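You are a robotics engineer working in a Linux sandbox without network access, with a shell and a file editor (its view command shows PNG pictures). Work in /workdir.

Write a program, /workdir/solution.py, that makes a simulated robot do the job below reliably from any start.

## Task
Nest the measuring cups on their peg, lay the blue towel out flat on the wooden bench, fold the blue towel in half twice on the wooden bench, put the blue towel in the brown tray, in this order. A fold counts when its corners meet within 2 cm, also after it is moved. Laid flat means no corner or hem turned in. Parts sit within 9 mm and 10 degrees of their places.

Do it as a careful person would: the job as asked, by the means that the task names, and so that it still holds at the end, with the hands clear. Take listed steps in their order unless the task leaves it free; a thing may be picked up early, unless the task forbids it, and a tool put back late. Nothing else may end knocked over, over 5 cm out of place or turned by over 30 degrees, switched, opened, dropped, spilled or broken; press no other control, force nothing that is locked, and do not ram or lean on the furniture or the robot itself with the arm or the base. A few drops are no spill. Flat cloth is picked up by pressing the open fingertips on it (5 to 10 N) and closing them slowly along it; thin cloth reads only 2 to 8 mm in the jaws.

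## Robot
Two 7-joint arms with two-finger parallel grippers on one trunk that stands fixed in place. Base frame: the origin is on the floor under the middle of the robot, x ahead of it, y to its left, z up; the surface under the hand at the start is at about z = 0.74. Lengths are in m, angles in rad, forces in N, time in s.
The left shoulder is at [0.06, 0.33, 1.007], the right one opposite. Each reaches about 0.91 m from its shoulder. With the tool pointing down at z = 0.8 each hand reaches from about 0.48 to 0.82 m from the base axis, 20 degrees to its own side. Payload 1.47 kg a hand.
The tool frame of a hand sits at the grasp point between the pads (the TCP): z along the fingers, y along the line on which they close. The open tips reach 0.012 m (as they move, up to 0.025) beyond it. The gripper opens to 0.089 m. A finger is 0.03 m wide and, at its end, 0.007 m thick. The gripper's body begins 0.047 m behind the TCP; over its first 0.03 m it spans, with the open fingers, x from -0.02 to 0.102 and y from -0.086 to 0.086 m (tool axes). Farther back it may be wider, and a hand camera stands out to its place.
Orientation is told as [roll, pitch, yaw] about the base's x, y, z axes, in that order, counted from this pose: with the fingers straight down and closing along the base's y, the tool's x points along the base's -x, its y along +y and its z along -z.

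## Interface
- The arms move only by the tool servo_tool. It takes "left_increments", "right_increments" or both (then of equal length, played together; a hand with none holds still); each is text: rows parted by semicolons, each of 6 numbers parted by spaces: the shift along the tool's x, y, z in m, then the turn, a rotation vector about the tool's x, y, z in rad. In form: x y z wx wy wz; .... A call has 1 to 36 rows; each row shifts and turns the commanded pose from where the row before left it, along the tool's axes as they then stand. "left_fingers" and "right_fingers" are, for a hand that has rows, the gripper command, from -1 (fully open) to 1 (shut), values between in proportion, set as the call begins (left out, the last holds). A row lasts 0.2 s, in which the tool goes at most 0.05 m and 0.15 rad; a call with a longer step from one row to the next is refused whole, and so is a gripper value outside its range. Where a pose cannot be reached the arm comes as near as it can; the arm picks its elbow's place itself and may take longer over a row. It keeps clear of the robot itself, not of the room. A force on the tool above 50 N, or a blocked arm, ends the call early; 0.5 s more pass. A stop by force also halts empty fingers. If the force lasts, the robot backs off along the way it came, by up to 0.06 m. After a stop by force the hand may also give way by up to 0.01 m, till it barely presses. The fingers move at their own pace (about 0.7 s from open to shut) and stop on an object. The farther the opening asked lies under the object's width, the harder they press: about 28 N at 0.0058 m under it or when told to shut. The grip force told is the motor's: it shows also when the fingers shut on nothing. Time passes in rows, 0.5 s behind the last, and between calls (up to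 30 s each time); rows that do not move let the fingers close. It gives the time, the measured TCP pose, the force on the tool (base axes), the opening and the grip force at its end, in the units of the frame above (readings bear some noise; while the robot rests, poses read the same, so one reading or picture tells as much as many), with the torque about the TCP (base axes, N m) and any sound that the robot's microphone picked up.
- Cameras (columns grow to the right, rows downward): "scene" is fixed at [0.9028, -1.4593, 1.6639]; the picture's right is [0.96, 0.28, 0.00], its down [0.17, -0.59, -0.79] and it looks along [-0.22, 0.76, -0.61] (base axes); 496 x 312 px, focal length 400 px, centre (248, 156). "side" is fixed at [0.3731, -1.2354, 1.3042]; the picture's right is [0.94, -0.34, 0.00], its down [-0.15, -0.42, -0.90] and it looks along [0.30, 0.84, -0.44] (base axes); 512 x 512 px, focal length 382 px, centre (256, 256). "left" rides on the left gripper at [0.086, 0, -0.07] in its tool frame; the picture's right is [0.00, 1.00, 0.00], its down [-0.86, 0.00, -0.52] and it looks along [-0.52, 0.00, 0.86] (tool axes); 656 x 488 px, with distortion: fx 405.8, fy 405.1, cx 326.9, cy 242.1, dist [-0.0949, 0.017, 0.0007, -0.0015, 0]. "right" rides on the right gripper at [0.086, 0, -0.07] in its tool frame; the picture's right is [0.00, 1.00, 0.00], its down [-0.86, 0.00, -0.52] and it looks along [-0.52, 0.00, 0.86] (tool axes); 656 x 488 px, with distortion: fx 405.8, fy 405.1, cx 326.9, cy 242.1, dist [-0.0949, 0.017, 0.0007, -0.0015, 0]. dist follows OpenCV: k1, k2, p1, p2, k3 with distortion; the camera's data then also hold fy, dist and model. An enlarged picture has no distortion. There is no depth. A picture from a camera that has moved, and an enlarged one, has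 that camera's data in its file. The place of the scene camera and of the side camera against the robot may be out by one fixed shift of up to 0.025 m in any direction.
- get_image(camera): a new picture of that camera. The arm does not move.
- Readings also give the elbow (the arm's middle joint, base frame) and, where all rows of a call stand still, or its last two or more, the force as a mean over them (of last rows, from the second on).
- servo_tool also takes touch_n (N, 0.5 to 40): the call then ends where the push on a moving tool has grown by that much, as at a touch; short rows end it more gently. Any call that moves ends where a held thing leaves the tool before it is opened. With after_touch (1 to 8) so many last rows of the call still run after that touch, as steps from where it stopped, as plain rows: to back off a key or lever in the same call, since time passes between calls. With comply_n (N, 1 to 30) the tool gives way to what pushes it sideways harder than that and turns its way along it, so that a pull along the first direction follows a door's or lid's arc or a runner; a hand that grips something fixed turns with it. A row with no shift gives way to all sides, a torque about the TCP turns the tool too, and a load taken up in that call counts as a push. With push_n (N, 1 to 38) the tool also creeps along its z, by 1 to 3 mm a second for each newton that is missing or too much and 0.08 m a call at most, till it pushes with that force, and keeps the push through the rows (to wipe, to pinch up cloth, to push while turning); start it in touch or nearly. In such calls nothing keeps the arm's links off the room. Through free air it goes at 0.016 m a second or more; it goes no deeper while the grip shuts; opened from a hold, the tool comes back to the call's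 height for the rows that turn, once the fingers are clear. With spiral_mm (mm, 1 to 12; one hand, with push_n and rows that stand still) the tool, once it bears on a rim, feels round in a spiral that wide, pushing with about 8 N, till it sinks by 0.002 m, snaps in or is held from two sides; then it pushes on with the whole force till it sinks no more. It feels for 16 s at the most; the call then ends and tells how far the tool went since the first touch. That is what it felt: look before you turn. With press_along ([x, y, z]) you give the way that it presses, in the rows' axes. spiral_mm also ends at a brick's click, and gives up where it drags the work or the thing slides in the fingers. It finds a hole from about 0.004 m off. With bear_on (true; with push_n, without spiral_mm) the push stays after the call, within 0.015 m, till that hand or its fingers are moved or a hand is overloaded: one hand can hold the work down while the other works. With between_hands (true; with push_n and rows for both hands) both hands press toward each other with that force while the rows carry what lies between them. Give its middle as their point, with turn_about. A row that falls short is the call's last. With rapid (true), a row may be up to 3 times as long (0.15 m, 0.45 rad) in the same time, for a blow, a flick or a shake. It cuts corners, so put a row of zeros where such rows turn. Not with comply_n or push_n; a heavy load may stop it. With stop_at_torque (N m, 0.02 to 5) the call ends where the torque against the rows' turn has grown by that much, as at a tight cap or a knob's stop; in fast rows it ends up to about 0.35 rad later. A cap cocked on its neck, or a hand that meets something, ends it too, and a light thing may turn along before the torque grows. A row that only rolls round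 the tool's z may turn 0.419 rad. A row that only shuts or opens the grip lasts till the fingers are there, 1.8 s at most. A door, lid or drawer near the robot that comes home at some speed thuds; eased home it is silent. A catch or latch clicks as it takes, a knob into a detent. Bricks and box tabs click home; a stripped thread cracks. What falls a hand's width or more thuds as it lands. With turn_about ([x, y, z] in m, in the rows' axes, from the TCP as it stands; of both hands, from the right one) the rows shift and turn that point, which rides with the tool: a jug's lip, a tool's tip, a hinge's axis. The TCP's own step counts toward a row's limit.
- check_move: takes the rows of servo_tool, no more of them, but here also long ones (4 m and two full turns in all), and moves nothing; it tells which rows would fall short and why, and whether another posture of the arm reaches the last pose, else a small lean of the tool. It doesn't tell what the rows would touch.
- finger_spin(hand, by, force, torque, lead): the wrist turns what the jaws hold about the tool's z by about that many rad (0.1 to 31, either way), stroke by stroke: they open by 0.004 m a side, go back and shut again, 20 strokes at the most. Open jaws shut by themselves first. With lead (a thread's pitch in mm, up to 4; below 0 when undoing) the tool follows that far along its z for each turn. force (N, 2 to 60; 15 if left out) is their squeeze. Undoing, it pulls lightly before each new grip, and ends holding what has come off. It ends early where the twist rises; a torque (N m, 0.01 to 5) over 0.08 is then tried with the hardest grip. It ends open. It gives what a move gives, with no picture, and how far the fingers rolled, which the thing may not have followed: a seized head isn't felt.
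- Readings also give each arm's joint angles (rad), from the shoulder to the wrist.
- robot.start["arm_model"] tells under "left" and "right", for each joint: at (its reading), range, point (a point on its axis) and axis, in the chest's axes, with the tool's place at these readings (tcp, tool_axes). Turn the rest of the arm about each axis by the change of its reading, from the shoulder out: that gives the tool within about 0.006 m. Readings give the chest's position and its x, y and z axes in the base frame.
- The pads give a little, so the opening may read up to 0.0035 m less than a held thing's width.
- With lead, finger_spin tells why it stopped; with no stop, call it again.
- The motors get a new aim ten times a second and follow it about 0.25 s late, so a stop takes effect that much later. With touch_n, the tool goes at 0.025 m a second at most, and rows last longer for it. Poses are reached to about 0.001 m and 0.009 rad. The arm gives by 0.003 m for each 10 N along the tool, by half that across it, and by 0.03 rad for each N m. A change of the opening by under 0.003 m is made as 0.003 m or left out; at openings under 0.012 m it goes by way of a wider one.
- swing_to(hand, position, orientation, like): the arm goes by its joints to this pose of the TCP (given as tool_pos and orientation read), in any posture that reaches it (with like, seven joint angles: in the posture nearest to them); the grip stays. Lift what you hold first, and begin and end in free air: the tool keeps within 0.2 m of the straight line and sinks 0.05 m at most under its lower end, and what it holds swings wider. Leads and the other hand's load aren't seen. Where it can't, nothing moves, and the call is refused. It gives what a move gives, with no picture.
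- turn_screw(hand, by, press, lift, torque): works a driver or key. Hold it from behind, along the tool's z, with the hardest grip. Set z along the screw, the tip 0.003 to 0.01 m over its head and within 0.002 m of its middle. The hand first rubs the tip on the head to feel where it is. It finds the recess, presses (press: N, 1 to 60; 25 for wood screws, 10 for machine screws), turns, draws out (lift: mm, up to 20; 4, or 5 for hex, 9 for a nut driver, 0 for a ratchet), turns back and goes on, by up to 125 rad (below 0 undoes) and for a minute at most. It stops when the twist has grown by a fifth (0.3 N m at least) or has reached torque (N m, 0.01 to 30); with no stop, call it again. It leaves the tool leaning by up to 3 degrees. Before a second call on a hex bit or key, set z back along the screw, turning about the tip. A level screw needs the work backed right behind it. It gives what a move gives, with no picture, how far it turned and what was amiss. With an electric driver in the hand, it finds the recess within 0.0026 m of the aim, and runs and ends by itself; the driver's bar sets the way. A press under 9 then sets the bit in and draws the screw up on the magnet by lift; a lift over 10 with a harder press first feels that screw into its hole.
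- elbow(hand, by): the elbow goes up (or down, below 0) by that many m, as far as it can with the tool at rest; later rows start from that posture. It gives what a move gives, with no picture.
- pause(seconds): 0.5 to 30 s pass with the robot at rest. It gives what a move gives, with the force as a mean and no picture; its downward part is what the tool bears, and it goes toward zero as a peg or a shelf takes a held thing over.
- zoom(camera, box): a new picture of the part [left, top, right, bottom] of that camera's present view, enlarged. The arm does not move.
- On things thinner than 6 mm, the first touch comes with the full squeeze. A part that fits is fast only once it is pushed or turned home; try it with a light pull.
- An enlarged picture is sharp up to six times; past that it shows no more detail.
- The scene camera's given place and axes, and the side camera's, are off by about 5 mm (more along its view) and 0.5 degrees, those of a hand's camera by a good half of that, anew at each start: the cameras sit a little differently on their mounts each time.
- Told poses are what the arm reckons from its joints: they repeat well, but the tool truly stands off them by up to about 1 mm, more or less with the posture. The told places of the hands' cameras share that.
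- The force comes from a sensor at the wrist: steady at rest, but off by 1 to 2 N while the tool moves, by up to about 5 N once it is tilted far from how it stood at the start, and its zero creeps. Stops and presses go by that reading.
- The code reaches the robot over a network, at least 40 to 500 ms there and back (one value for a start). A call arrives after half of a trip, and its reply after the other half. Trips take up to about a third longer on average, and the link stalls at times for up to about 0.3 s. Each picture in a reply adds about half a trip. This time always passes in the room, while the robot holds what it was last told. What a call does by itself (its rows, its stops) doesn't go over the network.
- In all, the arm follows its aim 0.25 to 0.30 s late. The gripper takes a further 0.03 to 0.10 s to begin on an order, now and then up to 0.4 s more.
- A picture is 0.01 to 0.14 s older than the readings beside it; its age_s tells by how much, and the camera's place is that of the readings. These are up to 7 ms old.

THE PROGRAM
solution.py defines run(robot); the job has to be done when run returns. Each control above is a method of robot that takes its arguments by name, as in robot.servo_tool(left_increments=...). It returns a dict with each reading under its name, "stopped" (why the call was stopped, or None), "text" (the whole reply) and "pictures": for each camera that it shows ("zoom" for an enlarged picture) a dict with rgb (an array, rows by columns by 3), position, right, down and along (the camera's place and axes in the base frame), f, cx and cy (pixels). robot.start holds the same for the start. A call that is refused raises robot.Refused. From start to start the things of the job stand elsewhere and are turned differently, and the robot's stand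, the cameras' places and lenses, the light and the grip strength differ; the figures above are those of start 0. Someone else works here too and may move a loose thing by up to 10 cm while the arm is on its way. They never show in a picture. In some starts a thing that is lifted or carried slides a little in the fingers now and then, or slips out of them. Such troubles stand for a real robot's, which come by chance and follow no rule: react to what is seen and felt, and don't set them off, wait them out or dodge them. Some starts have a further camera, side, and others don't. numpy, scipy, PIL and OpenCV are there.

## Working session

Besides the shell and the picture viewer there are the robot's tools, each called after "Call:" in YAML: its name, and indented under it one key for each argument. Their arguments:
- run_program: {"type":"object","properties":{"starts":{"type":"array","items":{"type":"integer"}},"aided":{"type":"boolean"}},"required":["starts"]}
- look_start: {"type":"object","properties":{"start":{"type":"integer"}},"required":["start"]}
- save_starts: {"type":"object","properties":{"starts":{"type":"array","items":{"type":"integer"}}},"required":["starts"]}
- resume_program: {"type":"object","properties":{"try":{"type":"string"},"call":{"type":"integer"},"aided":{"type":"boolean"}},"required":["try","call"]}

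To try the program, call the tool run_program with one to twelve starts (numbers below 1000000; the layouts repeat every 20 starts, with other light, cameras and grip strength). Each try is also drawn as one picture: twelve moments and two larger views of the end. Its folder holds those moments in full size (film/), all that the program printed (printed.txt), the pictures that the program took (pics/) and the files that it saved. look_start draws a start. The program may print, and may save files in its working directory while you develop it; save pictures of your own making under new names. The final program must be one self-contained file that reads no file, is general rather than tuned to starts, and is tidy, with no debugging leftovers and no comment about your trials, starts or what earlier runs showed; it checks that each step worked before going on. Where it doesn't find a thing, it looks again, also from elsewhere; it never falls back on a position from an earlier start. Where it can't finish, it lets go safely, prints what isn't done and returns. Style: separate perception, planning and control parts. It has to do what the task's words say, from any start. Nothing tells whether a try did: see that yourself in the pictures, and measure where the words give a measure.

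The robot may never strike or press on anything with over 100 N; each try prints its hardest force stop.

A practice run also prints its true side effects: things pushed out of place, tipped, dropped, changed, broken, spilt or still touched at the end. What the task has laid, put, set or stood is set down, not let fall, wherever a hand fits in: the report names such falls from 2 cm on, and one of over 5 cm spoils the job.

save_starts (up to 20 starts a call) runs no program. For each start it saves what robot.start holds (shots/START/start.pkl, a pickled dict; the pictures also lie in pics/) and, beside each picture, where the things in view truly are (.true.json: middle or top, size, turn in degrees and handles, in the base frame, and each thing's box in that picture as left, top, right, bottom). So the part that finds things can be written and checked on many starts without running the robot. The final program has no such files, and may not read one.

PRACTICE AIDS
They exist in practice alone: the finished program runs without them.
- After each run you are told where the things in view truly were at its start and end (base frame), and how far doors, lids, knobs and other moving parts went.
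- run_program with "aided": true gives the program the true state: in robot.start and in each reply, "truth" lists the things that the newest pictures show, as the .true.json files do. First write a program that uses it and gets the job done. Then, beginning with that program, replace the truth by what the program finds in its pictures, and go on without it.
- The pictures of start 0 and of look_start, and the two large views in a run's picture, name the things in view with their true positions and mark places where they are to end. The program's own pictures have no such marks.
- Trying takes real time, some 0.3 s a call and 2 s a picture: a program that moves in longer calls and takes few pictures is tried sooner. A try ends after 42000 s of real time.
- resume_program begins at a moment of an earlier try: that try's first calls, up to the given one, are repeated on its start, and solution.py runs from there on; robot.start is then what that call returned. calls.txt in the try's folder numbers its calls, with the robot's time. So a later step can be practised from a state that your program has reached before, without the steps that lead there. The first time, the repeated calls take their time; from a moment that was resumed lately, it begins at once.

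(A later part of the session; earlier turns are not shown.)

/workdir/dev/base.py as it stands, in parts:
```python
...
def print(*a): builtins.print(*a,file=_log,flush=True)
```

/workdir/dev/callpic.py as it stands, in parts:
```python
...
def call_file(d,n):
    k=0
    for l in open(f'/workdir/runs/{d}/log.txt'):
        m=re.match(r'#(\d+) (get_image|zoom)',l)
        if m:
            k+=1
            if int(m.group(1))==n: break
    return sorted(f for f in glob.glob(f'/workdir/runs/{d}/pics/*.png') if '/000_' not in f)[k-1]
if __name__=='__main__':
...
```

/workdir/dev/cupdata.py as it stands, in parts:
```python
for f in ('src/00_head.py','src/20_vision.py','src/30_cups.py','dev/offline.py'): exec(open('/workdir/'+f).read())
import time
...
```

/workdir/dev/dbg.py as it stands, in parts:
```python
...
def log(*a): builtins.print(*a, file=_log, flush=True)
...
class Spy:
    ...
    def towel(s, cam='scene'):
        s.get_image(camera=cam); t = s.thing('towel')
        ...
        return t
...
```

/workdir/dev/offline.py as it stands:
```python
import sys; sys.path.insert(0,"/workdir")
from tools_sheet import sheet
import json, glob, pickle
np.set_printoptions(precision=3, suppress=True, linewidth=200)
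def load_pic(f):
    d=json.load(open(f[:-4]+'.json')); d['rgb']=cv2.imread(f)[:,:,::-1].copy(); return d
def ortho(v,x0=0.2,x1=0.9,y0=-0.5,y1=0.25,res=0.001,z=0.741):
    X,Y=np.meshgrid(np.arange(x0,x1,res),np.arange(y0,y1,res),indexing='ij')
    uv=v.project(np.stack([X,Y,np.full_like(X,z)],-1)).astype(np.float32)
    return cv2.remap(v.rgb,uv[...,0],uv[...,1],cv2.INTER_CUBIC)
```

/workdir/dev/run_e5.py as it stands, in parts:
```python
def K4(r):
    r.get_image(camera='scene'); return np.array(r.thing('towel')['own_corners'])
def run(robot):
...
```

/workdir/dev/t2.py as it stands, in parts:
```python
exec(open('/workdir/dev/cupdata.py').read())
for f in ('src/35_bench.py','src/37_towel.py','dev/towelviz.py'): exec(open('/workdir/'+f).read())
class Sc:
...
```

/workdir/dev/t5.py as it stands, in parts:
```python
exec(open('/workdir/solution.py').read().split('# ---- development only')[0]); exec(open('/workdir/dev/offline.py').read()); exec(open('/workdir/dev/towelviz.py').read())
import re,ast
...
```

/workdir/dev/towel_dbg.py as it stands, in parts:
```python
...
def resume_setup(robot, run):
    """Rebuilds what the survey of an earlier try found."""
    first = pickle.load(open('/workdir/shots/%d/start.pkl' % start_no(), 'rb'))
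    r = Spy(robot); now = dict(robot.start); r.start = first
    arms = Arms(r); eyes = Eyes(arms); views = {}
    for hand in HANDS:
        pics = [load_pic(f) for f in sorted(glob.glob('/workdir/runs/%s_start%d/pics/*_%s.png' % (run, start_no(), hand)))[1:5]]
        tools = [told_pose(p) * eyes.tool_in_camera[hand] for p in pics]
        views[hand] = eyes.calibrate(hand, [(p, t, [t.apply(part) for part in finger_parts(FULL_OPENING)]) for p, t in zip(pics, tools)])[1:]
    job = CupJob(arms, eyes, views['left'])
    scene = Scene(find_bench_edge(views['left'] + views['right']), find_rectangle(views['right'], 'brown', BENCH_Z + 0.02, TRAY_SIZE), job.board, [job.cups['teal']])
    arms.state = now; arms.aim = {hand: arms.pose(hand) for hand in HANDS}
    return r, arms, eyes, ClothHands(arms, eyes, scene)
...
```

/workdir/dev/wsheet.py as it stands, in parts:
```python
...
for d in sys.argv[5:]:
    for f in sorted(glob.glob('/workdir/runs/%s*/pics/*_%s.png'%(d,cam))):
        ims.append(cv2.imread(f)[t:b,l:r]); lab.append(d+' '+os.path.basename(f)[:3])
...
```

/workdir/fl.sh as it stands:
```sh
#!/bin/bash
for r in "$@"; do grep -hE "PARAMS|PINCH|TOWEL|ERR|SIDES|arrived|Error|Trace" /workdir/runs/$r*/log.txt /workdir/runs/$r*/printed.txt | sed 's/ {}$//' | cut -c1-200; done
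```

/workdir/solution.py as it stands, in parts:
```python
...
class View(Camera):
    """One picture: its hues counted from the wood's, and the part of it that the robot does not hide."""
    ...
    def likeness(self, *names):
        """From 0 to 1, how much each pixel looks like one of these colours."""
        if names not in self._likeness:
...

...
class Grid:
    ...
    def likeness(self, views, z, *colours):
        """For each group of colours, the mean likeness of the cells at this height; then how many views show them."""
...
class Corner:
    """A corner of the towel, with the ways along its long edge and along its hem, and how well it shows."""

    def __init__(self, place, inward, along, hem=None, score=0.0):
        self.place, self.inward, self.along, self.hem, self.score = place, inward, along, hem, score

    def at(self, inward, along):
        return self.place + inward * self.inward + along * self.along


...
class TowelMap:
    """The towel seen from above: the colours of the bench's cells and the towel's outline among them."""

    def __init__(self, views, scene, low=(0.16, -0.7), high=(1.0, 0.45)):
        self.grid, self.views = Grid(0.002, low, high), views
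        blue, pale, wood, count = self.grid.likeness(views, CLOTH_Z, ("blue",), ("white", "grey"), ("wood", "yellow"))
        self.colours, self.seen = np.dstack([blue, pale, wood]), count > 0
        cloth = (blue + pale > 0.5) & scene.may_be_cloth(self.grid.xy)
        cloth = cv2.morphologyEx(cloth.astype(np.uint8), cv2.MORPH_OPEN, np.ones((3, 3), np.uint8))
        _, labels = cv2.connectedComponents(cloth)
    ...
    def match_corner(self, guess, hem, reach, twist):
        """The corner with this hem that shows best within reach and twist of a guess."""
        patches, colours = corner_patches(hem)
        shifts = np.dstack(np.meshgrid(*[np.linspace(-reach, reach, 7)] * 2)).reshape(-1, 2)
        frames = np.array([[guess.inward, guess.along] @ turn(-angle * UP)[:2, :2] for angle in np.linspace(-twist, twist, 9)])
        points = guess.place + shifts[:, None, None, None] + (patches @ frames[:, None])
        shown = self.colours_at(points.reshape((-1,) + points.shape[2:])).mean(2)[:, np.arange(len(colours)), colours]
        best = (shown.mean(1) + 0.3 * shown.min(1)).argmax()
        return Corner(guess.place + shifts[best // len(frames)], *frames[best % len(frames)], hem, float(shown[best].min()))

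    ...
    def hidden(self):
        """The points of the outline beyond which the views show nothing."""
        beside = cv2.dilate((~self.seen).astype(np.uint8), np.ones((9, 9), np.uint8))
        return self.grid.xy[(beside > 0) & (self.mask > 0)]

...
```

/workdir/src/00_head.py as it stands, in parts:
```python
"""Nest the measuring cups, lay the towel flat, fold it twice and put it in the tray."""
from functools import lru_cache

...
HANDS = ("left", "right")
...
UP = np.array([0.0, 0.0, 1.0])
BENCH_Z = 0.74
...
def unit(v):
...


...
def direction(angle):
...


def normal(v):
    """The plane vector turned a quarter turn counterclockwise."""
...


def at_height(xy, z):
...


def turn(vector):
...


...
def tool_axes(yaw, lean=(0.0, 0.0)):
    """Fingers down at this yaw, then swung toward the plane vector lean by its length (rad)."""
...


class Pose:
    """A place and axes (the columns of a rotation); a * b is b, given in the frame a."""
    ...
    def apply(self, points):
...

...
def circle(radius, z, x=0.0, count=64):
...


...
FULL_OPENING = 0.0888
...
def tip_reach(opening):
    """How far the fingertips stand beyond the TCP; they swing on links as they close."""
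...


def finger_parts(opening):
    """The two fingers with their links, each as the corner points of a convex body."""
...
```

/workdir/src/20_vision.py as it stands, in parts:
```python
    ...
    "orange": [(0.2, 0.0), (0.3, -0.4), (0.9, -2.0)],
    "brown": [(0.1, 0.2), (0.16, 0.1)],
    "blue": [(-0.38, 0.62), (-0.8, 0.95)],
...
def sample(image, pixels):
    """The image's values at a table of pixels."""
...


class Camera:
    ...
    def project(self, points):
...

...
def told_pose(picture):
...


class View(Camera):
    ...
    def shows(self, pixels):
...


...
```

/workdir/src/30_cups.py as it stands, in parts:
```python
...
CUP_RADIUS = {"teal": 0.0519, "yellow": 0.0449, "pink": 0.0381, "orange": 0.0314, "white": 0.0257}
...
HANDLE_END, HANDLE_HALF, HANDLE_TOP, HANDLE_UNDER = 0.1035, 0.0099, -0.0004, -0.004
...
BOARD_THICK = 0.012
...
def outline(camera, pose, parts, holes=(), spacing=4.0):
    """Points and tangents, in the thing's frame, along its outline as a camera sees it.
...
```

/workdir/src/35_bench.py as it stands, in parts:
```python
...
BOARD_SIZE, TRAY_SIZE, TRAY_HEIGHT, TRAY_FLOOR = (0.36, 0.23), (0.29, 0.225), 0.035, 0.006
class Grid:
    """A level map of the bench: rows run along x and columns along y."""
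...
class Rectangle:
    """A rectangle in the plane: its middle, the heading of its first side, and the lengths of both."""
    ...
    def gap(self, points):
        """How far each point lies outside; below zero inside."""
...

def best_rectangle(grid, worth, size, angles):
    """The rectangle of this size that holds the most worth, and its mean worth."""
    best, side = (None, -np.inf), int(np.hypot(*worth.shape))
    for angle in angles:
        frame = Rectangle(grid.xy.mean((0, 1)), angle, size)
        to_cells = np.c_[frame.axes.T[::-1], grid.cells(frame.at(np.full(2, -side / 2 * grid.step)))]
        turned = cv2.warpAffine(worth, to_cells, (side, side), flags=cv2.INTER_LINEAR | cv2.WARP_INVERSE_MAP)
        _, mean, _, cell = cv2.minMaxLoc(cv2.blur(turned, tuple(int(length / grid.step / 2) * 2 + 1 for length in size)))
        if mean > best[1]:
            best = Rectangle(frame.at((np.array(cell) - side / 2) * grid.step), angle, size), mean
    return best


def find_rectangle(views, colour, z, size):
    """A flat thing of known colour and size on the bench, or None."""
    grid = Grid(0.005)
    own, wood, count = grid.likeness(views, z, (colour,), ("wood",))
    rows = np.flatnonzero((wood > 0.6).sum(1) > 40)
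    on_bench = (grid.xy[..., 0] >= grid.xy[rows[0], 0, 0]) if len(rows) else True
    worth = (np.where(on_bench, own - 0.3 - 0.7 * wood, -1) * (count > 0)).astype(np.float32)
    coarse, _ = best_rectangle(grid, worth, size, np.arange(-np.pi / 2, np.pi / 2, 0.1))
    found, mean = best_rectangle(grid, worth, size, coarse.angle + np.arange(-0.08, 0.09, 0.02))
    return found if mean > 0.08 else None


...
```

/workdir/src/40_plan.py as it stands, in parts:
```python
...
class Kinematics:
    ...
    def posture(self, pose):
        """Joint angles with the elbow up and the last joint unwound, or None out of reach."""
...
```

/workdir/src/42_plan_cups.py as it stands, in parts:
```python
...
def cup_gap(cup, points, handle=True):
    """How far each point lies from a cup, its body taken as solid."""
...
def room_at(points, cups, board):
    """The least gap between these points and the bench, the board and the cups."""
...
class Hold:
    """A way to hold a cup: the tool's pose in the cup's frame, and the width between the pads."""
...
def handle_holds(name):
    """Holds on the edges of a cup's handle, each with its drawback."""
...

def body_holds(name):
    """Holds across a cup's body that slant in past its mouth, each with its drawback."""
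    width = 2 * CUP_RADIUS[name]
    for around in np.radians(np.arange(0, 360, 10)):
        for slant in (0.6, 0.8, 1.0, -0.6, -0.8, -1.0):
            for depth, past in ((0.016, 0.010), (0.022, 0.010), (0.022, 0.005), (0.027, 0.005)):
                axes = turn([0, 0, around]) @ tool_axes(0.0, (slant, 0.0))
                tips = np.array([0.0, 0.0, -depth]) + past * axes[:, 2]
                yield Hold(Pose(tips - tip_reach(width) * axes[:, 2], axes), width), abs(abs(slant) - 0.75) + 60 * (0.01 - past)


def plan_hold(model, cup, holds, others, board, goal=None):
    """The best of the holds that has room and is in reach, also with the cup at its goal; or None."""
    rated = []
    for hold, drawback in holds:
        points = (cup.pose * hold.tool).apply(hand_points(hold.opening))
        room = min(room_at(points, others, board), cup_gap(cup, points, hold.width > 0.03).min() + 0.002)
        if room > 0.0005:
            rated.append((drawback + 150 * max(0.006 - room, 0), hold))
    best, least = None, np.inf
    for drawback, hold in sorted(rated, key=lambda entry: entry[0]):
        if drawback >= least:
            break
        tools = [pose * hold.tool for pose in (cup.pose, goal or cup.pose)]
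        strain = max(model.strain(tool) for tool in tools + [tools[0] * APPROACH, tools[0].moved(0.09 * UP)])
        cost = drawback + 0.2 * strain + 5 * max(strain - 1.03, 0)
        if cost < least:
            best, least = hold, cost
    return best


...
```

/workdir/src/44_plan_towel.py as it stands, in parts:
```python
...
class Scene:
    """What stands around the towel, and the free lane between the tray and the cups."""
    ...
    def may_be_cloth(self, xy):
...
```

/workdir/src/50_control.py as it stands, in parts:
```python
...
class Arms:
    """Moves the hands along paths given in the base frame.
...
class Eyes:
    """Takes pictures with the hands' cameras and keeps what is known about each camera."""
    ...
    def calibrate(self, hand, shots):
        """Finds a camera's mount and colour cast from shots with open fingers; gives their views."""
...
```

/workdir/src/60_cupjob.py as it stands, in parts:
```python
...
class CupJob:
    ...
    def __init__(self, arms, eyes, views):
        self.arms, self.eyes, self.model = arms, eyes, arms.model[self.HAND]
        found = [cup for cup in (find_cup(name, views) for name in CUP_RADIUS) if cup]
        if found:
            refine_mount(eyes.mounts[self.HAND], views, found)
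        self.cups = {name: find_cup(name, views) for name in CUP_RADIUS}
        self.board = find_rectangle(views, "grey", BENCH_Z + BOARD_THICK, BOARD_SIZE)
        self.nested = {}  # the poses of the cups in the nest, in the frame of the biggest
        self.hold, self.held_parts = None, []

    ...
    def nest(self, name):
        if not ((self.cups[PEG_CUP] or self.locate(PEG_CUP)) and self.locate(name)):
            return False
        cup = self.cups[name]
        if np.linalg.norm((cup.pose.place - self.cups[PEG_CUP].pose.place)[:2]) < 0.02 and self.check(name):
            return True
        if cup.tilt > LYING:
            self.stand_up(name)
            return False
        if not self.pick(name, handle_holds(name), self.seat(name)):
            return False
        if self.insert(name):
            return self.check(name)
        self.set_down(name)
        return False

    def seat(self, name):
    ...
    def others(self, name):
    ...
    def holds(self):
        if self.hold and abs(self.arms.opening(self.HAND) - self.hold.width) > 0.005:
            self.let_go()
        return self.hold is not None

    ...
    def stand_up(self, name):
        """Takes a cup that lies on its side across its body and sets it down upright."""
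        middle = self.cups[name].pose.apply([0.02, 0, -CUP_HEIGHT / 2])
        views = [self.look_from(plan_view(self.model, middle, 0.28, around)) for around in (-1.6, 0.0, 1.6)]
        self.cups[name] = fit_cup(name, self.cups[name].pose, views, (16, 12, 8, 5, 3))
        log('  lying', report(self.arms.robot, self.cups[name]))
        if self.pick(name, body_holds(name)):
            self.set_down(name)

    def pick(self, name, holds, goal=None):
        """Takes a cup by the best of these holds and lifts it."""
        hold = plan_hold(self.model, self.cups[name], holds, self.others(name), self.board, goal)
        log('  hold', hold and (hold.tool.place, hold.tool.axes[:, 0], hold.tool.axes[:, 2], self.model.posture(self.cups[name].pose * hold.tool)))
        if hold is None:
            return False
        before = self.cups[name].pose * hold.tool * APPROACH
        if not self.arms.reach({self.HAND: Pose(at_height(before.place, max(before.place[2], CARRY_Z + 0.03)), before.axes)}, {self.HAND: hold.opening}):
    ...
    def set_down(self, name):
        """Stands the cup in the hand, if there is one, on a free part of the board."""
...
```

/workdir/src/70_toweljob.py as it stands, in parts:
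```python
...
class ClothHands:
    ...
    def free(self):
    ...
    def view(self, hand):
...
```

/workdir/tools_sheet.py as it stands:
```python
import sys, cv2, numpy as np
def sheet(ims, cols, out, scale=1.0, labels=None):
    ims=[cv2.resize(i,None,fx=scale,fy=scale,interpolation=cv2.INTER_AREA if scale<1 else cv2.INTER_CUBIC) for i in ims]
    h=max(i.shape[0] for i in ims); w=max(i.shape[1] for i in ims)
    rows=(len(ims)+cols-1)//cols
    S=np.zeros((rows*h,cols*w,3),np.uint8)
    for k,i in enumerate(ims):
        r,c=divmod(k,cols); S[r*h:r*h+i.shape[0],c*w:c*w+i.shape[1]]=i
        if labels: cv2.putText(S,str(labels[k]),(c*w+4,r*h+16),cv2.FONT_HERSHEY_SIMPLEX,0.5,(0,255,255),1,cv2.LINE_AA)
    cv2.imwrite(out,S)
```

```bash
cd /workdir && echo $PYTHONPATH; python3 tmp/t.py
```

```text
/014_start10 wood [ 0.159 -0.332] board [-0.284  0.403] [-0. -1.] tray [0.091 0.166] [-3. -2.] -1.3
/014_start13 wood [ 0.202 -0.438] board [-0.279  0.413] [-1.  0.] tray [0.077 0.199] [2. 3.] 0.1
/014_start14 wood [ 0.086 -0.352] board [-0.286  0.396] [ 1. -2.] tray [0.073 0.195] [5. 2.] 0.7
/014_start15 wood [ 0.177 -0.395] board [-0.275  0.395] [-1.  2.] tray [0.086 0.172] [1. 2.] 1.0
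/014_start17 wood [ 0.181 -0.429] board [-0.278  0.397] [-1.  1.] tray [0.078 0.187] [-7. -1.] 0.5
/014_start19 wood [ 0.18  -0.403] board [-0.276  0.401] [-0.  4.] tray [0.096 0.159] [-5.  5.] -1.0
s/014_start4 wood [ 0.224 -0.464] board [-0.275  0.392] [ 1. -1.] tray [0.082 0.179] [-7. -4.] -0.3
s/014_start7 wood [ 0.192 -0.397] board [-0.275  0.405] [-4.  2.] tray [0.088 0.168] [4. 2.] 0.4
s/015_start1 wood [ 0.16  -0.365] board [-0.275  0.395] [-1. -2.] tray [0.097 0.149] [-5. -2.] -0.2
/015_start10 wood [ 0.159 -0.333] board [-0.284  0.402] [-0. -1.] tray [0.093 0.162] [-3. -2.] -1.3
/015_start11 wood [ 0.207 -0.424] board [-0.278  0.4  ] [-6.  2.] tray [0.083 0.18 ] [-8.  0.] 0.2
/015_start14 wood [ 0.087 -0.352] board [-0.287  0.395] [ 1. -2.] tray [0.072 0.195] [5. 2.] 0.7
/015_start15 wood [ 0.177 -0.395] board [-0.275  0.396] [-1.  2.] tray [0.087 0.169] [1. 2.] 1.0
/015_start16 wood [ 0.191 -0.41 ] board [-0.266  0.381] [-2. -0.] tray [0.083 0.181] [-7.  3.] 0.1
/015_start18 wood [ 0.231 -0.432] board [-0.274  0.395] [-0.  1.] tray [0.075 0.197] [-5. -8.] 1.1
/015_start19 wood [ 0.18  -0.403] board [-0.278  0.4  ] [3. 2.] tray [0.094 0.16 ] [-5.  5.] -1.0
s/015_start3 wood [ 0.163 -0.419] board [-0.284  0.41 ] [ 1. -1.] tray [0.073 0.207] [-5.  2.] 0.2
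s/015_start4 wood [ 0.224 -0.464] board [-0.276  0.391] [ 1. -1.] tray [0.082 0.178] [-7. -4.] -0.3
s/015_start6 wood [ 0.264 -0.437] board [-0.274  0.389] [0. 0.] tray [0.108 0.148] [-4.  2.] -0.3
s/015_start9 wood [ 0.179 -0.398] board [-0.273  0.397] [0. 2.] tray [0.078 0.181] [2. 1.] -0.2
s/016_start0 wood [ 0.195 -0.386] board [-0.265  0.377] None tray [0.12  0.142] [-3. -0.] 0.8
s/016_start1 wood [ 0.16  -0.365] board [-0.275  0.394] [-1. -2.] tray [0.1   0.146] [-5. -2.] -0.2
/016_start11 wood [ 0.207 -0.424] board [-0.279  0.4  ] [-6.  2.] tray [0.082 0.182] [-8.  0.] 0.2
s/016_start2 wood [ 0.171 -0.401] board [-0.273  0.401] [ 4. -3.] tray [0.073 0.2  ] [ 3. -6.] 1.1
s/016_start4 wood [ 0.224 -0.464] board [-0.275  0.392] [ 1. -1.] tray [0.082 0.179] [-7. -4.] -0.3
s/016_start5 wood [ 0.197 -0.41 ] board [-0.27  0.39] [-0. -2.] tray [0.098 0.168] [ 2. -1.] -1.9
s/016_start6 wood [ 0.265 -0.438] board [-0.274  0.389] [0. 0.] tray [0.107 0.148] [-4.  2.] -0.3
s/016_start7 wood [ 0.192 -0.397] board [-0.275  0.405] [-4.  2.] tray [0.087 0.168] [4. 2.] 0.4
```

```bash
cd /workdir && python3 - <<'E'
import cv2,numpy as np,glob
from tools_sheet import sheet
fs=['runs/028_start5/pics/319_right.png','runs/028_start5/pics/295_right.png']+sorted(glob.glob('runs/028_start5/map*'))[-1:]
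sheet([cv2.resize(cv2.imread(f),(656,488)) for f in fs],3,'tmp/a.png',0.8,[f[-30:] for f in fs])
E
```

```text
(no output)
```

View /workdir/tmp/a.png

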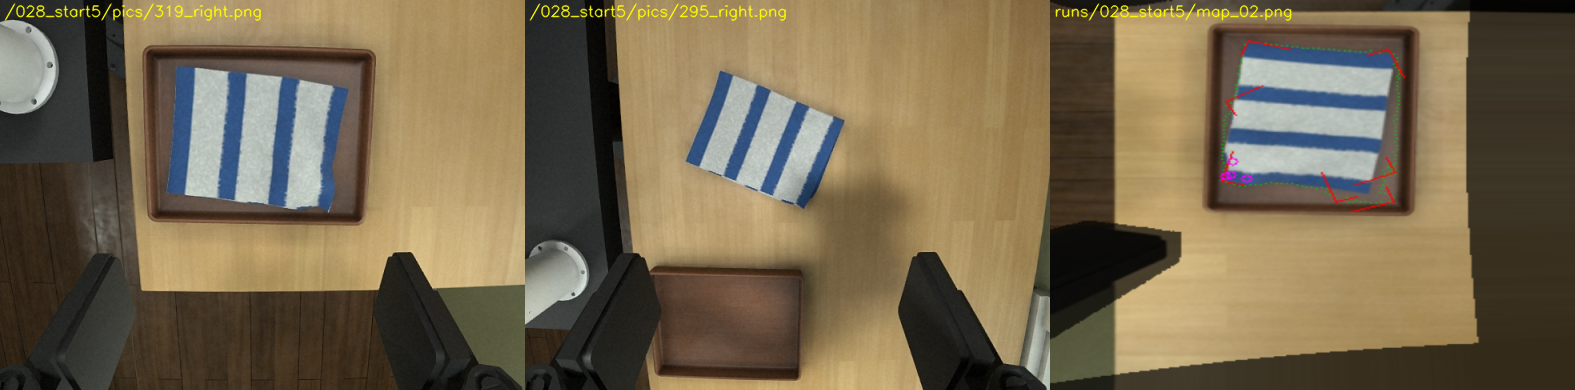

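```bash
cd /workdir && cat > tmp/t.py <<'E'
import os,sys
os.chdir('/workdir/tmp')
exec(open('/workdir/solution.py').read()); exec(open('/workdir/dev/offline.py').read())
p=load_pic('/workdir/runs/028_start5/pics/319_right.png'); v=View(p,wood=View(load_pic('/workdir/runs/028_start5/pics/295_right.png')).wood); print(v.wood)
for name,(x,y) in dict(pale=(262,160),pale2=(385,200),blue=(290,160),floor1=(200,170),floor2=(440,170),floor3=(400,85),floor4=(430,230),floor5=(300,75)).items(): print(name,v.hues[y-3:y+3,x-3:x+3].mean((0,1)),v.rgb[y,x])
for s in (1,2,4,6,7):
    f=[f for f in sorted(glob.glob('/workdir/runs/016_start%d/pics/*_right.png'%s))][5]; v=View(load_pic(f)); 
    b=cv2.dilate((v.likeness('blue')>0.8).astype(np.uint8),np.ones((15,15)))>0; m=b&(v.likeness('white','grey')>0.6)&(cv2.dilate((v.likeness('blue')>0.3).astype(np.uint8),np.ones((5,5)))==0)
    print(s,np.percentile(v.hues[m],[5,50,95],axis=0).T.round(2).tolist())
E
python3 tmp/t.py
```

```text
[ 0.161 -0.378]
pale [-0.202  0.343] [189.466 198.032 190.416]
pale2 [-0.203  0.346] [192.25  201.883 195.41 ]
blue [-0.627  0.8  ] [ 54.569  88.656 136.96 ]
floor1 [0.073 0.209] [99.808 79.184 67.711]
floor2 [0.012 0.253] [112.831  94.699  83.773]
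floor3 [-0.022  0.272] [114.572  99.336  89.572]
floor4 [0.016 0.244] [101.761  84.537  73.874]
floor5 [0.054 0.213] [89.94  73.202 64.31 ]
1 [[-0.21, -0.19, -0.17], [0.31, 0.34, 0.36]]
2 [[-0.22, -0.2, -0.17], [0.31, 0.35, 0.38]]
4 [[-0.23, -0.2, -0.14], [0.28, 0.34, 0.38]]
6 [[-0.24, -0.21, -0.15], [0.28, 0.35, 0.39]]
7 [[-0.21, -0.2, -0.14], [0.28, 0.35, 0.37]]
```

```bash
cd /workdir && cp -r src src_bak_029 && python3 - <<'E'
import re
def sub(f,a,b):
    s=open(f).read(); assert s.count(a)==1,(f,a,s.count(a)); open(f,'w').write(s.replace(a,b))
sub('src/20_vision.py','"brown": [(0.1, 0.2), (0.16, 0.1)],','"brown": [(0.0, 0.26), (0.1, 0.2), (0.16, 0.1)],')
s=open('src/35_bench.py').read(); k=s.index('def find_rectangle')
open('src/35_bench.py','w').write(s[:k]+'''def find_rectangle(views, colours, z, size):
    """A flat thing of known colours and size on the bench, or None."""
    grid = Grid(0.005)
    own, wood, count = grid.likeness(views, z, colours, ("wood",))
    worth = np.where(grid.xy[..., 0] > find_bench_edge(views), own - 0.3 - 0.7 * wood, -1) * (count > 0)
    coarse, mean = best_rectangle(grid, worth, size, np.arange(-np.pi / 2, np.pi / 2, 0.1))
    if mean < 0.08:
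        return None
    grid = Grid(0.002, coarse.middle - 0.24, coarse.middle + 0.24)
    own, count = grid.likeness(views, z, colours)
    near = np.abs(coarse.gap(grid.xy)) < 0.03
    return best_rectangle(grid, (own - 0.5) * (count > 0) * near + 0.5 * (coarse.gap(grid.xy) <= -0.03), size,
                          coarse.angle + np.arange(-0.08, 0.09, 0.01))[0]


def find_board(views):
    return find_rectangle(views, ("grey", "white"), BENCH_Z + BOARD_THICK, BOARD_SIZE)


def find_tray(views):
    return find_rectangle(views, ("brown",), BENCH_Z + TRAY_HEIGHT, TRAY_SIZE)


def find_bench_edge(views):
    """How far ahead of the robot the bench begins."""
    grid = Grid(0.003, (0.12, -0.6), (0.42, 0.4))
    wood, count = grid.likeness(views, BENCH_Z, ("wood",))
    share = (wood > 0.6).sum(1) / np.maximum((count > 0).sum(1), 1)
    step = [share[row:row + 6].min() - share[row - 6:row].mean() for row in range(6, len(share) - 6)]
    return float(grid.xy[6 + np.argmax(step), 0, 0])
''')
sub('src/35_bench.py','turned = cv2.warpAffine(worth, to_cells,','turned = cv2.warpAffine(worth.astype(np.float32), to_cells,')
sub('src/60_cupjob.py','find_rectangle(views, "grey", BENCH_Z + BOARD_THICK, BOARD_SIZE)','find_board(views)')
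sub('src/60_cupjob.py','''        if not self.pick(name, handle_holds(name), self.seat(name)):
            return False
''','''        if not self.pick(name, self.plan_hold(name, handle_holds(name), self.seat(name)) or self.free(name)):
            return False
''') if 0 else None
sub('src/60_cupjob.py','''        if not self.pick(name, handle_holds(name), self.seat(name)):
            return False
''','''        hold = self.choose(name, handle_holds(name), self.seat(name))
        if hold is None:
            self.move_clear(name, rim_holds(name))
        if hold is None or not self.pick(name, hold):
            return False
''')
sub('src/60_cupjob.py','''        if self.pick(name, body_holds(name)):
            self.set_down(name)

    def pick(self, name, holds, goal=None):
        """Takes a cup by the best of these holds and lifts it."""
        hold = plan_hold(self.model, self.cups[name], holds, self.others(name), self.board, goal)
        log('  hold', hold and (hold.tool.place, hold.tool.axes[:, 0], hold.tool.axes[:, 2], self.model.posture(self.cups[name].pose * hold.tool)))
        if hold is None:
            return False
''','''        self.move_clear(name, body_holds(name))

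    def move_clear(self, name, holds):
        """Takes a cup by the best of these holds and stands it where its handle is free."""
        hold = self.choose(name, holds)
        if hold and self.pick(name, hold):
            self.set_down(name)

    def choose(self, name, holds, goal=None):
        hold = plan_hold(self.model, self.cups[name], holds, self.others(name), self.board, goal)
        log('  hold', hold and (hold.tool.place, hold.tool.axes[:, 0], hold.tool.axes[:, 2], self.model.posture(self.cups[name].pose * hold.tool)))
        return hold

    def pick(self, name, hold):
        """Takes a cup and lifts it; True if it is in the hand."""
''')
sub('src/60_cupjob.py','self.hold.width) > 0.005:','self.hold.width) > min(0.005, 0.8 * self.hold.width):')
sub('src/42_plan_cups.py','''def body_holds(name):''','''def rim_holds(name):
    """Holds on a cup's wall, with one finger inside, each with its drawback."""
    radius = CUP_RADIUS[name]
    width = 0.002 + 0.012 ** 2 / (2 * radius)
    for around in np.radians(np.arange(60, 301, 20)):
        for half in (0.0, np.pi):
            axes = tool_axes(around + np.pi / 2 + half)
            tips = at_height((radius - width / 2) * direction(around), -0.016)
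            yield Hold(Pose(tips - tip_reach(width) * axes[:, 2], axes), width), 0.0


def body_holds(name):''')
sub('src/42_plan_cups.py','''        room = min(room_at(points, others, board), cup_gap(cup, points, hold.width > 0.03).min() + 0.002)
''','''        room = room_at(points, others, board)
        if hold.width > HANDLE_HALF:
            room = min(room, cup_gap(cup, points, hold.width > 0.03).min() + 0.002)
''')
E
cat > src/37_towel.py <<'E'


# ----------------------------------------------------------------------------
# Perception: the towel
# ----------------------------------------------------------------------------
TOWEL_LENGTH, TOWEL_WIDTH, CLOTH_Z = 0.45, 0.336, BENCH_Z + 0.002
BLUE, PALE, BARE = range(3)
# The stripes run along the short edges; these are the bands on both sides of each of the two hems.
HEM_BANDS = {"blue": [(-0.015, 0.0, BARE), (0.0, 0.019, BLUE), (0.019, 0.041, PALE), (0.041, 0.063, PALE)],
             "white": [(-0.015, 0.0, BARE), (0.0, 0.021, PALE), (0.021, 0.0435, BLUE), (0.0435, 0.064, PALE)]}
SURE = 0.72  # the score from which a corner counts as recognised


class Corner:
    """A corner of the towel, with the ways along its long edge and along its hem, and how well it shows.

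    Its place is where the two edges would meet; gap tells how much of the tip is curled or turned in.
    """

    def __init__(self, place, inward, along, hem=None, score=0.0, gap=0.0):
        self.place, self.inward, self.along, self.hem, self.score, self.gap = place, inward, along, hem, score, gap

    def at(self, inward, along):
        return self.place + inward * self.inward + along * self.along


@lru_cache(maxsize=None)
def corner_patches(hem):
    """The patches of one colour along both edges of a corner, short of its tip, as (points, colour)."""
    def patch(inward, along):
        return np.dstack(np.meshgrid(np.linspace(*inward, 4), np.linspace(*along, 4))).reshape(-1, 2)

    patches = [(patch((near + 0.003, far - 0.003), along), colour) for near, far, colour in HEM_BANDS[hem]
               for along in ((0.04, 0.06), (0.07, 0.095))]
    patches += [(patch((0.047, 0.06), (0.002, 0.016)), PALE), (patch((0.035, 0.06), (-0.012, -0.002)), BARE),
                (patch((-0.012, 0.025), (-0.015, -0.006)), BARE)]
    return np.array([points for points, _ in patches]), np.array([colour for _, colour in patches])


class TowelMap:
    """The towel seen from above: the colours of the bench's cells and the towel's outline among them."""

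    def __init__(self, views, scene):
        self.grid, self.views = Grid(0.002, (0.16, -0.76), (1.04, 0.5)), views
        blue, pale, count = self.grid.likeness(views, CLOTH_Z, ("blue",), ("white", "grey"))
        self.seen, possible = count > 0, scene.may_be_cloth(self.grid.xy)
        blue, pale = blue * possible, pale * possible
        self.colours = np.dstack([blue, pale, np.clip(self.seen - blue - pale, 0, 1)]).astype(np.float32)
        cloth = cv2.morphologyEx((blue + pale > 0.5).astype(np.uint8), cv2.MORPH_OPEN, np.ones((3, 3), np.uint8))
        _, labels = cv2.connectedComponents(cloth)
        stripes = np.bincount(labels.ravel(), ((blue > 0.6) & (cloth > 0)).ravel())
        self.found = stripes.max() * self.grid.step ** 2 > 0.0008
        self.mask = np.zeros_like(cloth)
        if self.found:
            contour = max(cv2.findContours((labels == stripes.argmax()).astype(np.uint8), cv2.RETR_EXTERNAL,
                                           cv2.CHAIN_APPROX_NONE)[0], key=len)
            cv2.fillPoly(self.mask, [contour], 1)
            self.outline = self.grid.points(contour[:, 0])
            self.points = self.grid.xy[self.mask > 0]
            self.middle, self.area = self.points.mean(0), len(self.points) * self.grid.step ** 2

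    def colours_at(self, points):
        cells = self.grid.cells(points)
        return sample(self.colours, cells.reshape(len(cells), -1, 2)).reshape(cells.shape[:-1] + (3,))

    def gap_to(self, point):
        return float(np.linalg.norm(self.outline - point, axis=1).min())

    @cached_property
    def tips(self):
        """The points at which the outline juts out, the sharpest first, each with the way into the cloth."""
        radius, tips = 0.025, []
        near = [self.points[np.linalg.norm(self.points - point, axis=1) < radius] for point in self.outline[::2]]
        shares = np.array([len(points) for points in near]) * self.grid.step ** 2 / (np.pi * radius ** 2)
        for k in np.argsort(shares):
            point = self.outline[2 * k]
            if shares[k] < 0.46 and all(np.linalg.norm(point - other) > radius for other, _ in tips):
                tips.append((point, unit(near[k].mean(0) - point)))
        return tips

    def match_corner(self, guess, hem, reach, twist):
        """The corner with this hem that shows best within reach and twist of a guess."""
        patches, colours = corner_patches(hem)
        shifts = np.dstack(np.meshgrid(*[np.linspace(-reach, reach, 7)] * 2)).reshape(-1, 2)
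        frames = np.array([[guess.inward, guess.along] @ turn(-angle * UP)[:2, :2]
                           for angle in np.linspace(-twist, twist, 11)])
        points = guess.place + shifts[:, None, None, None] + (patches @ frames[:, None])
        shown = self.colours_at(points.reshape((-1,) + points.shape[2:])).mean(2)[:, np.arange(len(colours)), colours]
        best = (shown.mean(1) + 0.3 * shown.min(1)).argmax()
        place = guess.place + shifts[best // len(frames)]
        return Corner(place, *frames[best % len(frames)], hem, float(shown[best].min()), self.gap_to(place))

    @cached_property
    def corners(self):
        """The corners that are recognised at the tips of the outline, the best first."""
        found, corners = [], []
        for point, way in self.tips:
            edges = unit(way + normal(way)), unit(way - normal(way))
            for order, hem in product((1, -1), HEM_BANDS):
                corner = Corner(point - 0.006 * way, *edges[::order])
                for reach, twist in ((0.024, 0.55), (0.008, 0.12), (0.003, 0.04)):
                    corner = self.match_corner(corner, hem, reach, twist)
                found.append(corner)
        for corner in sorted(found, key=lambda corner: 8 * corner.gap - corner.score):
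            if corner.score > SURE and all(np.linalg.norm(corner.place - other.place) > 0.035 for other in corners):
                corners.append(corner)
        return corners

    def hidden(self):
        """The points of the outline beyond which the views show nothing."""
        beside = cv2.dilate((~self.seen).astype(np.uint8), np.ones((9, 9), np.uint8))
        return self.grid.xy[(beside > 0) & (self.mask > 0)]


class Quad:
    """The four straight edges that fit the towel's outline.

    The corners are the far left, near left, near right and far right one; the sides left, near, right and far.
    """

    def __init__(self, towel):
        middle, size, angle = cv2.minAreaRect(towel.outline.astype(np.float32))
        turns = int(np.round(angle / 90))
        frame = Rectangle(middle, np.radians(angle - 90 * turns), np.roll(size, turns))
        local, lines = frame.local(towel.outline), []
        for axis, sign in ((0, 1), (1, 1), (0, -1), (1, -1)):
            edge = (np.abs(local[:, 1 - axis]) < 0.42 * frame.size[1 - axis]) & (sign * local[:, axis] > 0)
            points = towel.outline[edge] if edge.sum() > 5 else towel.outline
            line = cv2.fitLine(points.astype(np.float32), cv2.DIST_L1, 0, 1e-4, 1e-3).ravel()
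            out = normal(line[:2]) * np.sign(sign * normal(line[:2]) @ frame.axes[axis])
            lines.append(np.r_[out, out @ line[2:] + towel.grid.step / 2])
        pairs = np.stack([lines, np.roll(lines, -1, 0)], 1)
        self.corners = np.array([np.linalg.lstsq(pair[:, :2], pair[:, 2], rcond=None)[0] for pair in pairs])
        self.sides = np.linalg.norm(self.corners - np.roll(self.corners, -1, 0), axis=1)
        self.middles = (self.corners + np.roll(self.corners, -1, 0)) / 2
        self.middle = self.corners.mean(0)
        self.gaps = np.array([towel.gap_to(corner) for corner in self.corners])
        self.size, self.area = frame.size + towel.grid.step, towel.area

    def matches(self, length, width, under, over):
        """Whether it is a full rectangle of this length (outward from the robot) and width, within these margins."""
        excess = self.sides - [length, width, length, width]
        return excess.min() > -under and excess.max() < over and self.area > 0.965 * length * width


def hem_pairs(corners):
    """The pairs of corners that may be the two ends of one hem."""
    for first, second in combinations(corners, 2):
        apart = second.place - first.place
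        facing = min(first.along @ unit(apart), -second.along @ unit(apart)) > 0.8 and np.linalg.norm(apart) > 0.24
        clear = min(first.score, second.score) > 0.92 and max(first.gap, second.gap) < 0.008
        if first.hem == second.hem and np.linalg.norm(apart) < TOWEL_WIDTH + 0.015 and (facing or clear):
            yield first, second


def neighbours(corners, hem, held):
    """The corners that may share their hem with the corner held at this point; its hem may be unknown (None)."""
    for corner in corners:
        toward = held - at_height(corner.place, CLOTH_Z)
        near, straight = (0.15, 0.6) if hem else (0.23, 0.9)
        if (hem in (corner.hem, None) and near < np.linalg.norm(toward) < TOWEL_WIDTH + 0.02
                and corner.along @ unit(toward[:2]) > straight):
            yield corner
E
sed -i 's/^from functools import lru_cache/from functools import cached_property, lru_cache\nfrom itertools import combinations, product/' src/00_head.py
cat > dev/towelviz.py <<'E'
def draw_map(m, low=(0.2,-0.5), high=(0.86,0.22), sc=1.0, extra=(), corners=True):
    g=Grid(0.002/sc,low,high)
    v=m.views[0]; px=v.project(np.dstack([g.xy,np.full(g.xy.shape[:2],CLOTH_Z)])); im=sample(v.rgb,px)[...,::-1].astype(np.uint8).copy(); im[~v.shows(px)]//=3
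    P=lambda p:tuple(np.round(g.cells(p)).astype(int))
    if m.found:
        for p in m.outline[::3]: cv2.circle(im,P(p),0,(0,200,0))
        for c in m.corners if corners else []:
            cv2.line(im,P(c.place),P(c.at(0.05,0)),(0,255,0)); cv2.line(im,P(c.place),P(c.at(0,0.025)),(0,255,0))
            cv2.putText(im,'%s%.0f/%.0f'%(c.hem[0],c.score*100,c.gap*1000),P(c.at(-0.015,-0.02)),0,0.4,(0,0,0),1,cv2.LINE_AA)
    for p in extra: cv2.circle(im,P(p),3,(255,0,255),1)
    return im
E
cat > tmp/t.py <<'E'
import os,sys,re,time
os.chdir('/workdir/tmp')
for f in sorted(glob.glob('/workdir/src/[0-5]*')) if (glob:=__import__('glob')) else 0: exec(open(f).read())
exec(open('/workdir/dev/offline.py').read()); exec(open('/workdir/dev/towelviz.py').read())
ims=[];lab=[]
for s in (1,2,6,7,5):
    d='/workdir/runs/016_start%d'%s; first=pickle.load(open('/workdir/shots/%d/start.pkl'%s,'rb'))
    class R: start=first
    arms=Arms(R); eyes=Eyes(arms); views={}
    for hand in HANDS:
        pics=[load_pic(f) for f in sorted(glob.glob(d+'/pics/*_%s.png'%hand))[1:5]]
        tools=[told_pose(p)*eyes.tool_in_camera[hand] for p in pics]
        views[hand]=eyes.calibrate(hand,[(p,t,[t.apply(part) for part in finger_parts(FULL_OPENING)]) for p,t in zip(pics,tools)])[1:]
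    scene=Scene(find_bench_edge(views['left']+views['right']),find_tray(views['right']),find_board(views['left']),[])
    L=open(d+'/log.txt').read().split('\n'); shots=[l.split()[-1] for l in L if 'get_image' in l]; files=sorted(glob.glob(d+'/pics/*.png')); files=[f for f in files if not os.path.basename(f).startswith('000')]; k=0
    for l in L:
        if 'get_image' in l: k+=1
        if l.startswith('LOOK'):
            f=files[k-1]; hand=f.split('_')[-1][:-4]; p=load_pic(f); t=told_pose(p)*eyes.tool_in_camera[hand]
            t0=time.time(); m=TowelMap([eyes.view(hand,(p,t,[t.apply(part) for part in finger_parts(FULL_OPENING)]))],scene); K=np.array(eval(l[l.rindex('[['):]))
            if not m.found: continue
            c=m.corners; print(s,l.split()[1],'%.1fs'%(time.time()-t0),[(x.hem[0],round(x.score,2),round(x.gap*1000),int(np.linalg.norm(K[:,:2]-x.place,axis=1).argmin()),round(np.linalg.norm(K[:,:2]-x.place,axis=1).min()*1000)) for x in c], (Quad(m).sides,Quad(m).gaps*1000,round(m.area/.1512,3)) if m.area>.13 else '')
            ims.append(draw_map(m,(0.2,scene.lane-.3),(0.84,scene.lane+.3),extra=K)); lab.append('%d/%s'%(s,l.split()[1]))
sheet(ims[:48],8,'/workdir/tmp/a.png',0.66,lab)
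E
python3 tmp/t.py
```

```text
1 1 0.5s [] 
1 2 0.4s [('w', 0.85, 3, 0, 4)] 
1 3 0.5s [('b', 0.97, 17, 1, 31), ('w', 0.96, 17, 3, 30)] 
1 4 0.5s [('w', 0.99, 16, 3, 24), ('b', 0.97, 17, 1, 27)] 
1 5 0.4s [] 
1 6 1.0s [('b', 0.97, 5, 2, 6), ('b', 0.95, 19, 1, 35)] 
1 7 0.4s [('w', 0.97, 1, 0, 3), ('w', 0.91, 32, 3, 109)] 
1 8 0.5s [('w', 0.99, 24, 3, 35), ('b', 0.82, 18, 1, 22)] 
1 9 1.1s [('w', 0.99, 24, 3, 33), ('b', 0.82, 16, 1, 22)] 
1 10 0.4s [] 
1 11 0.5s [('b', 0.97, 3, 2, 2)] 
1 12 0.5s [] 
1 13 0.4s [('b', 0.98, 14, 1, 22), ('w', 0.98, 22, 3, 35)] 
2 1 0.6s [] 
2 2 0.4s [('w', 0.79, 23, 3, 117), ('w', 0.73, 20, 0, 43)] 
2 3 0.5s [] 
2 4 0.3s [] 
2 5 0.4s [] 
2 6 0.4s [('b', 0.89, 8, 1, 11)] 
2 7 0.6s [] 
2 8 0.4s [('b', 0.98, 7, 1, 9), ('w', 0.8, 21, 3, 21)] 
2 9 0.5s [('b', 0.97, 7, 1, 7), ('w', 0.8, 18, 3, 17)] 
2 10 0.4s [] 
2 11 0.5s [('w', 1.0, 7, 0, 4), ('b', 0.96, 3, 2, 2)] 
2 12 0.5s [('w', 0.99, 4, 0, 5), ('b', 0.96, 4, 1, 3), ('b', 0.77, 4, 2, 7)] (array([0.42 , 0.346, 0.467, 0.297]), array([ 2.854,  7.254, 11.528, 12.819]), 0.932)
2 13 0.5s [('b', 0.76, 5, 2, 11), ('b', 0.83, 26, 1, 150)] 
2 14 0.5s [('b', 0.99, 5, 1, 5), ('w', 0.99, 6, 3, 4)] 
6 1 0.6s [] 
6 2 0.5s [('w', 0.87, 30, 3, 123)] 
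6 3 0.5s [('w', 0.93, 33, 3, 124)] 
6 4 0.3s [('w', 0.88, 29, 3, 144)] 
6 5 0.4s [('w', 0.99, 3, 3, 2), ('b', 0.95, 4, 1, 4)] 
6 6 0.4s [('b', 0.98, 2, 1, 2)] 
6 7 0.4s [] 
6 8 0.5s [('w', 0.99, 5, 0, 7)] 
6 9 0.5s [('w', 0.99, 2, 0, 5), ('b', 0.98, 3, 2, 5), ('b', 0.95, 3, 1, 7)] (array([0.44 , 0.324, 0.462, 0.332]), array([0.698, 5.902, 5.8  , 3.303]), 0.977)
6 10 0.4s [('b', 0.87, 3, 2, 164), ('b', 0.84, 2, 1, 169)] 
6 11 0.3s [('w', 0.97, 3, 3, 101), ('w', 0.92, 8, 0, 5)] 
6 12 0.4s [('w', 0.72, 7, 2, 10), ('b', 0.78, 20, 3, 188)] 
7 1 0.7s [] 
7 2 0.3s [] 
7 3 0.5s [('w', 0.93, 5, 3, 6)] 
7 4 0.4s [('b', 0.75, 6, 1, 12)] 
7 5 0.5s [('w', 0.99, 6, 0, 5), ('b', 0.97, 6, 2, 8)] 
7 6 0.5s [] 
7 7 0.5s [] 
7 8 0.5s [('w', 0.89, 16, 3, 29)] 
7 9 0.7s [('w', 0.98, 4, 0, 3), ('w', 0.75, 24, 3, 44)] 
7 10 0.5s [('b', 0.81, 5, 2, 8), ('b', 0.8, 31, 2, 125)] 
7 11 0.5s [('b', 0.87, 31, 2, 116)] 
7 12 0.4s [('w', 0.73, 29, 0, 92)] 
5 1 0.6s [('w', 0.82, 24, 0, 59)] 
5 2 0.6s [('w', 0.78, 25, 0, 75)] 
5 3 0.4s [] 
5 4 0.4s [('w', 0.99, 5, 3, 3)] 
5 5 0.6s [('b', 0.98, 2, 1, 4), ('b', 0.91, 3, 2, 7), ('w', 0.92, 6, 3, 10)] (array([0.437, 0.319, 0.458, 0.34 ]), array([3.086, 5.003, 6.414, 5.17 ]), 0.973)
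5 6 0.5s [('w', 0.99, 4, 0, 1), ('w', 0.99, 6, 3, 8)] (array([0.438, 0.34 , 0.445, 0.333]), array([ 2.192,  4.115,  5.83 , 11.003]), 0.982)
5 7 0.6s [('b', 0.98, 2, 2, 5), ('b', 0.98, 4, 1, 5), ('w', 0.97, 6, 3, 6)] (array([0.415, 0.334, 0.471, 0.325]), array([ 3.877,  7.51 ,  9.237, 12.074]), 0.951)
5 8 0.5s [('w', 1.0, 7, 3, 6), ('w', 0.96, 9, 0, 7), ('b', 0.8, 2, 2, 10)] (array([0.436, 0.338, 0.455, 0.332]), array([ 0.463, 10.943,  5.466,  5.703]), 0.984)
```

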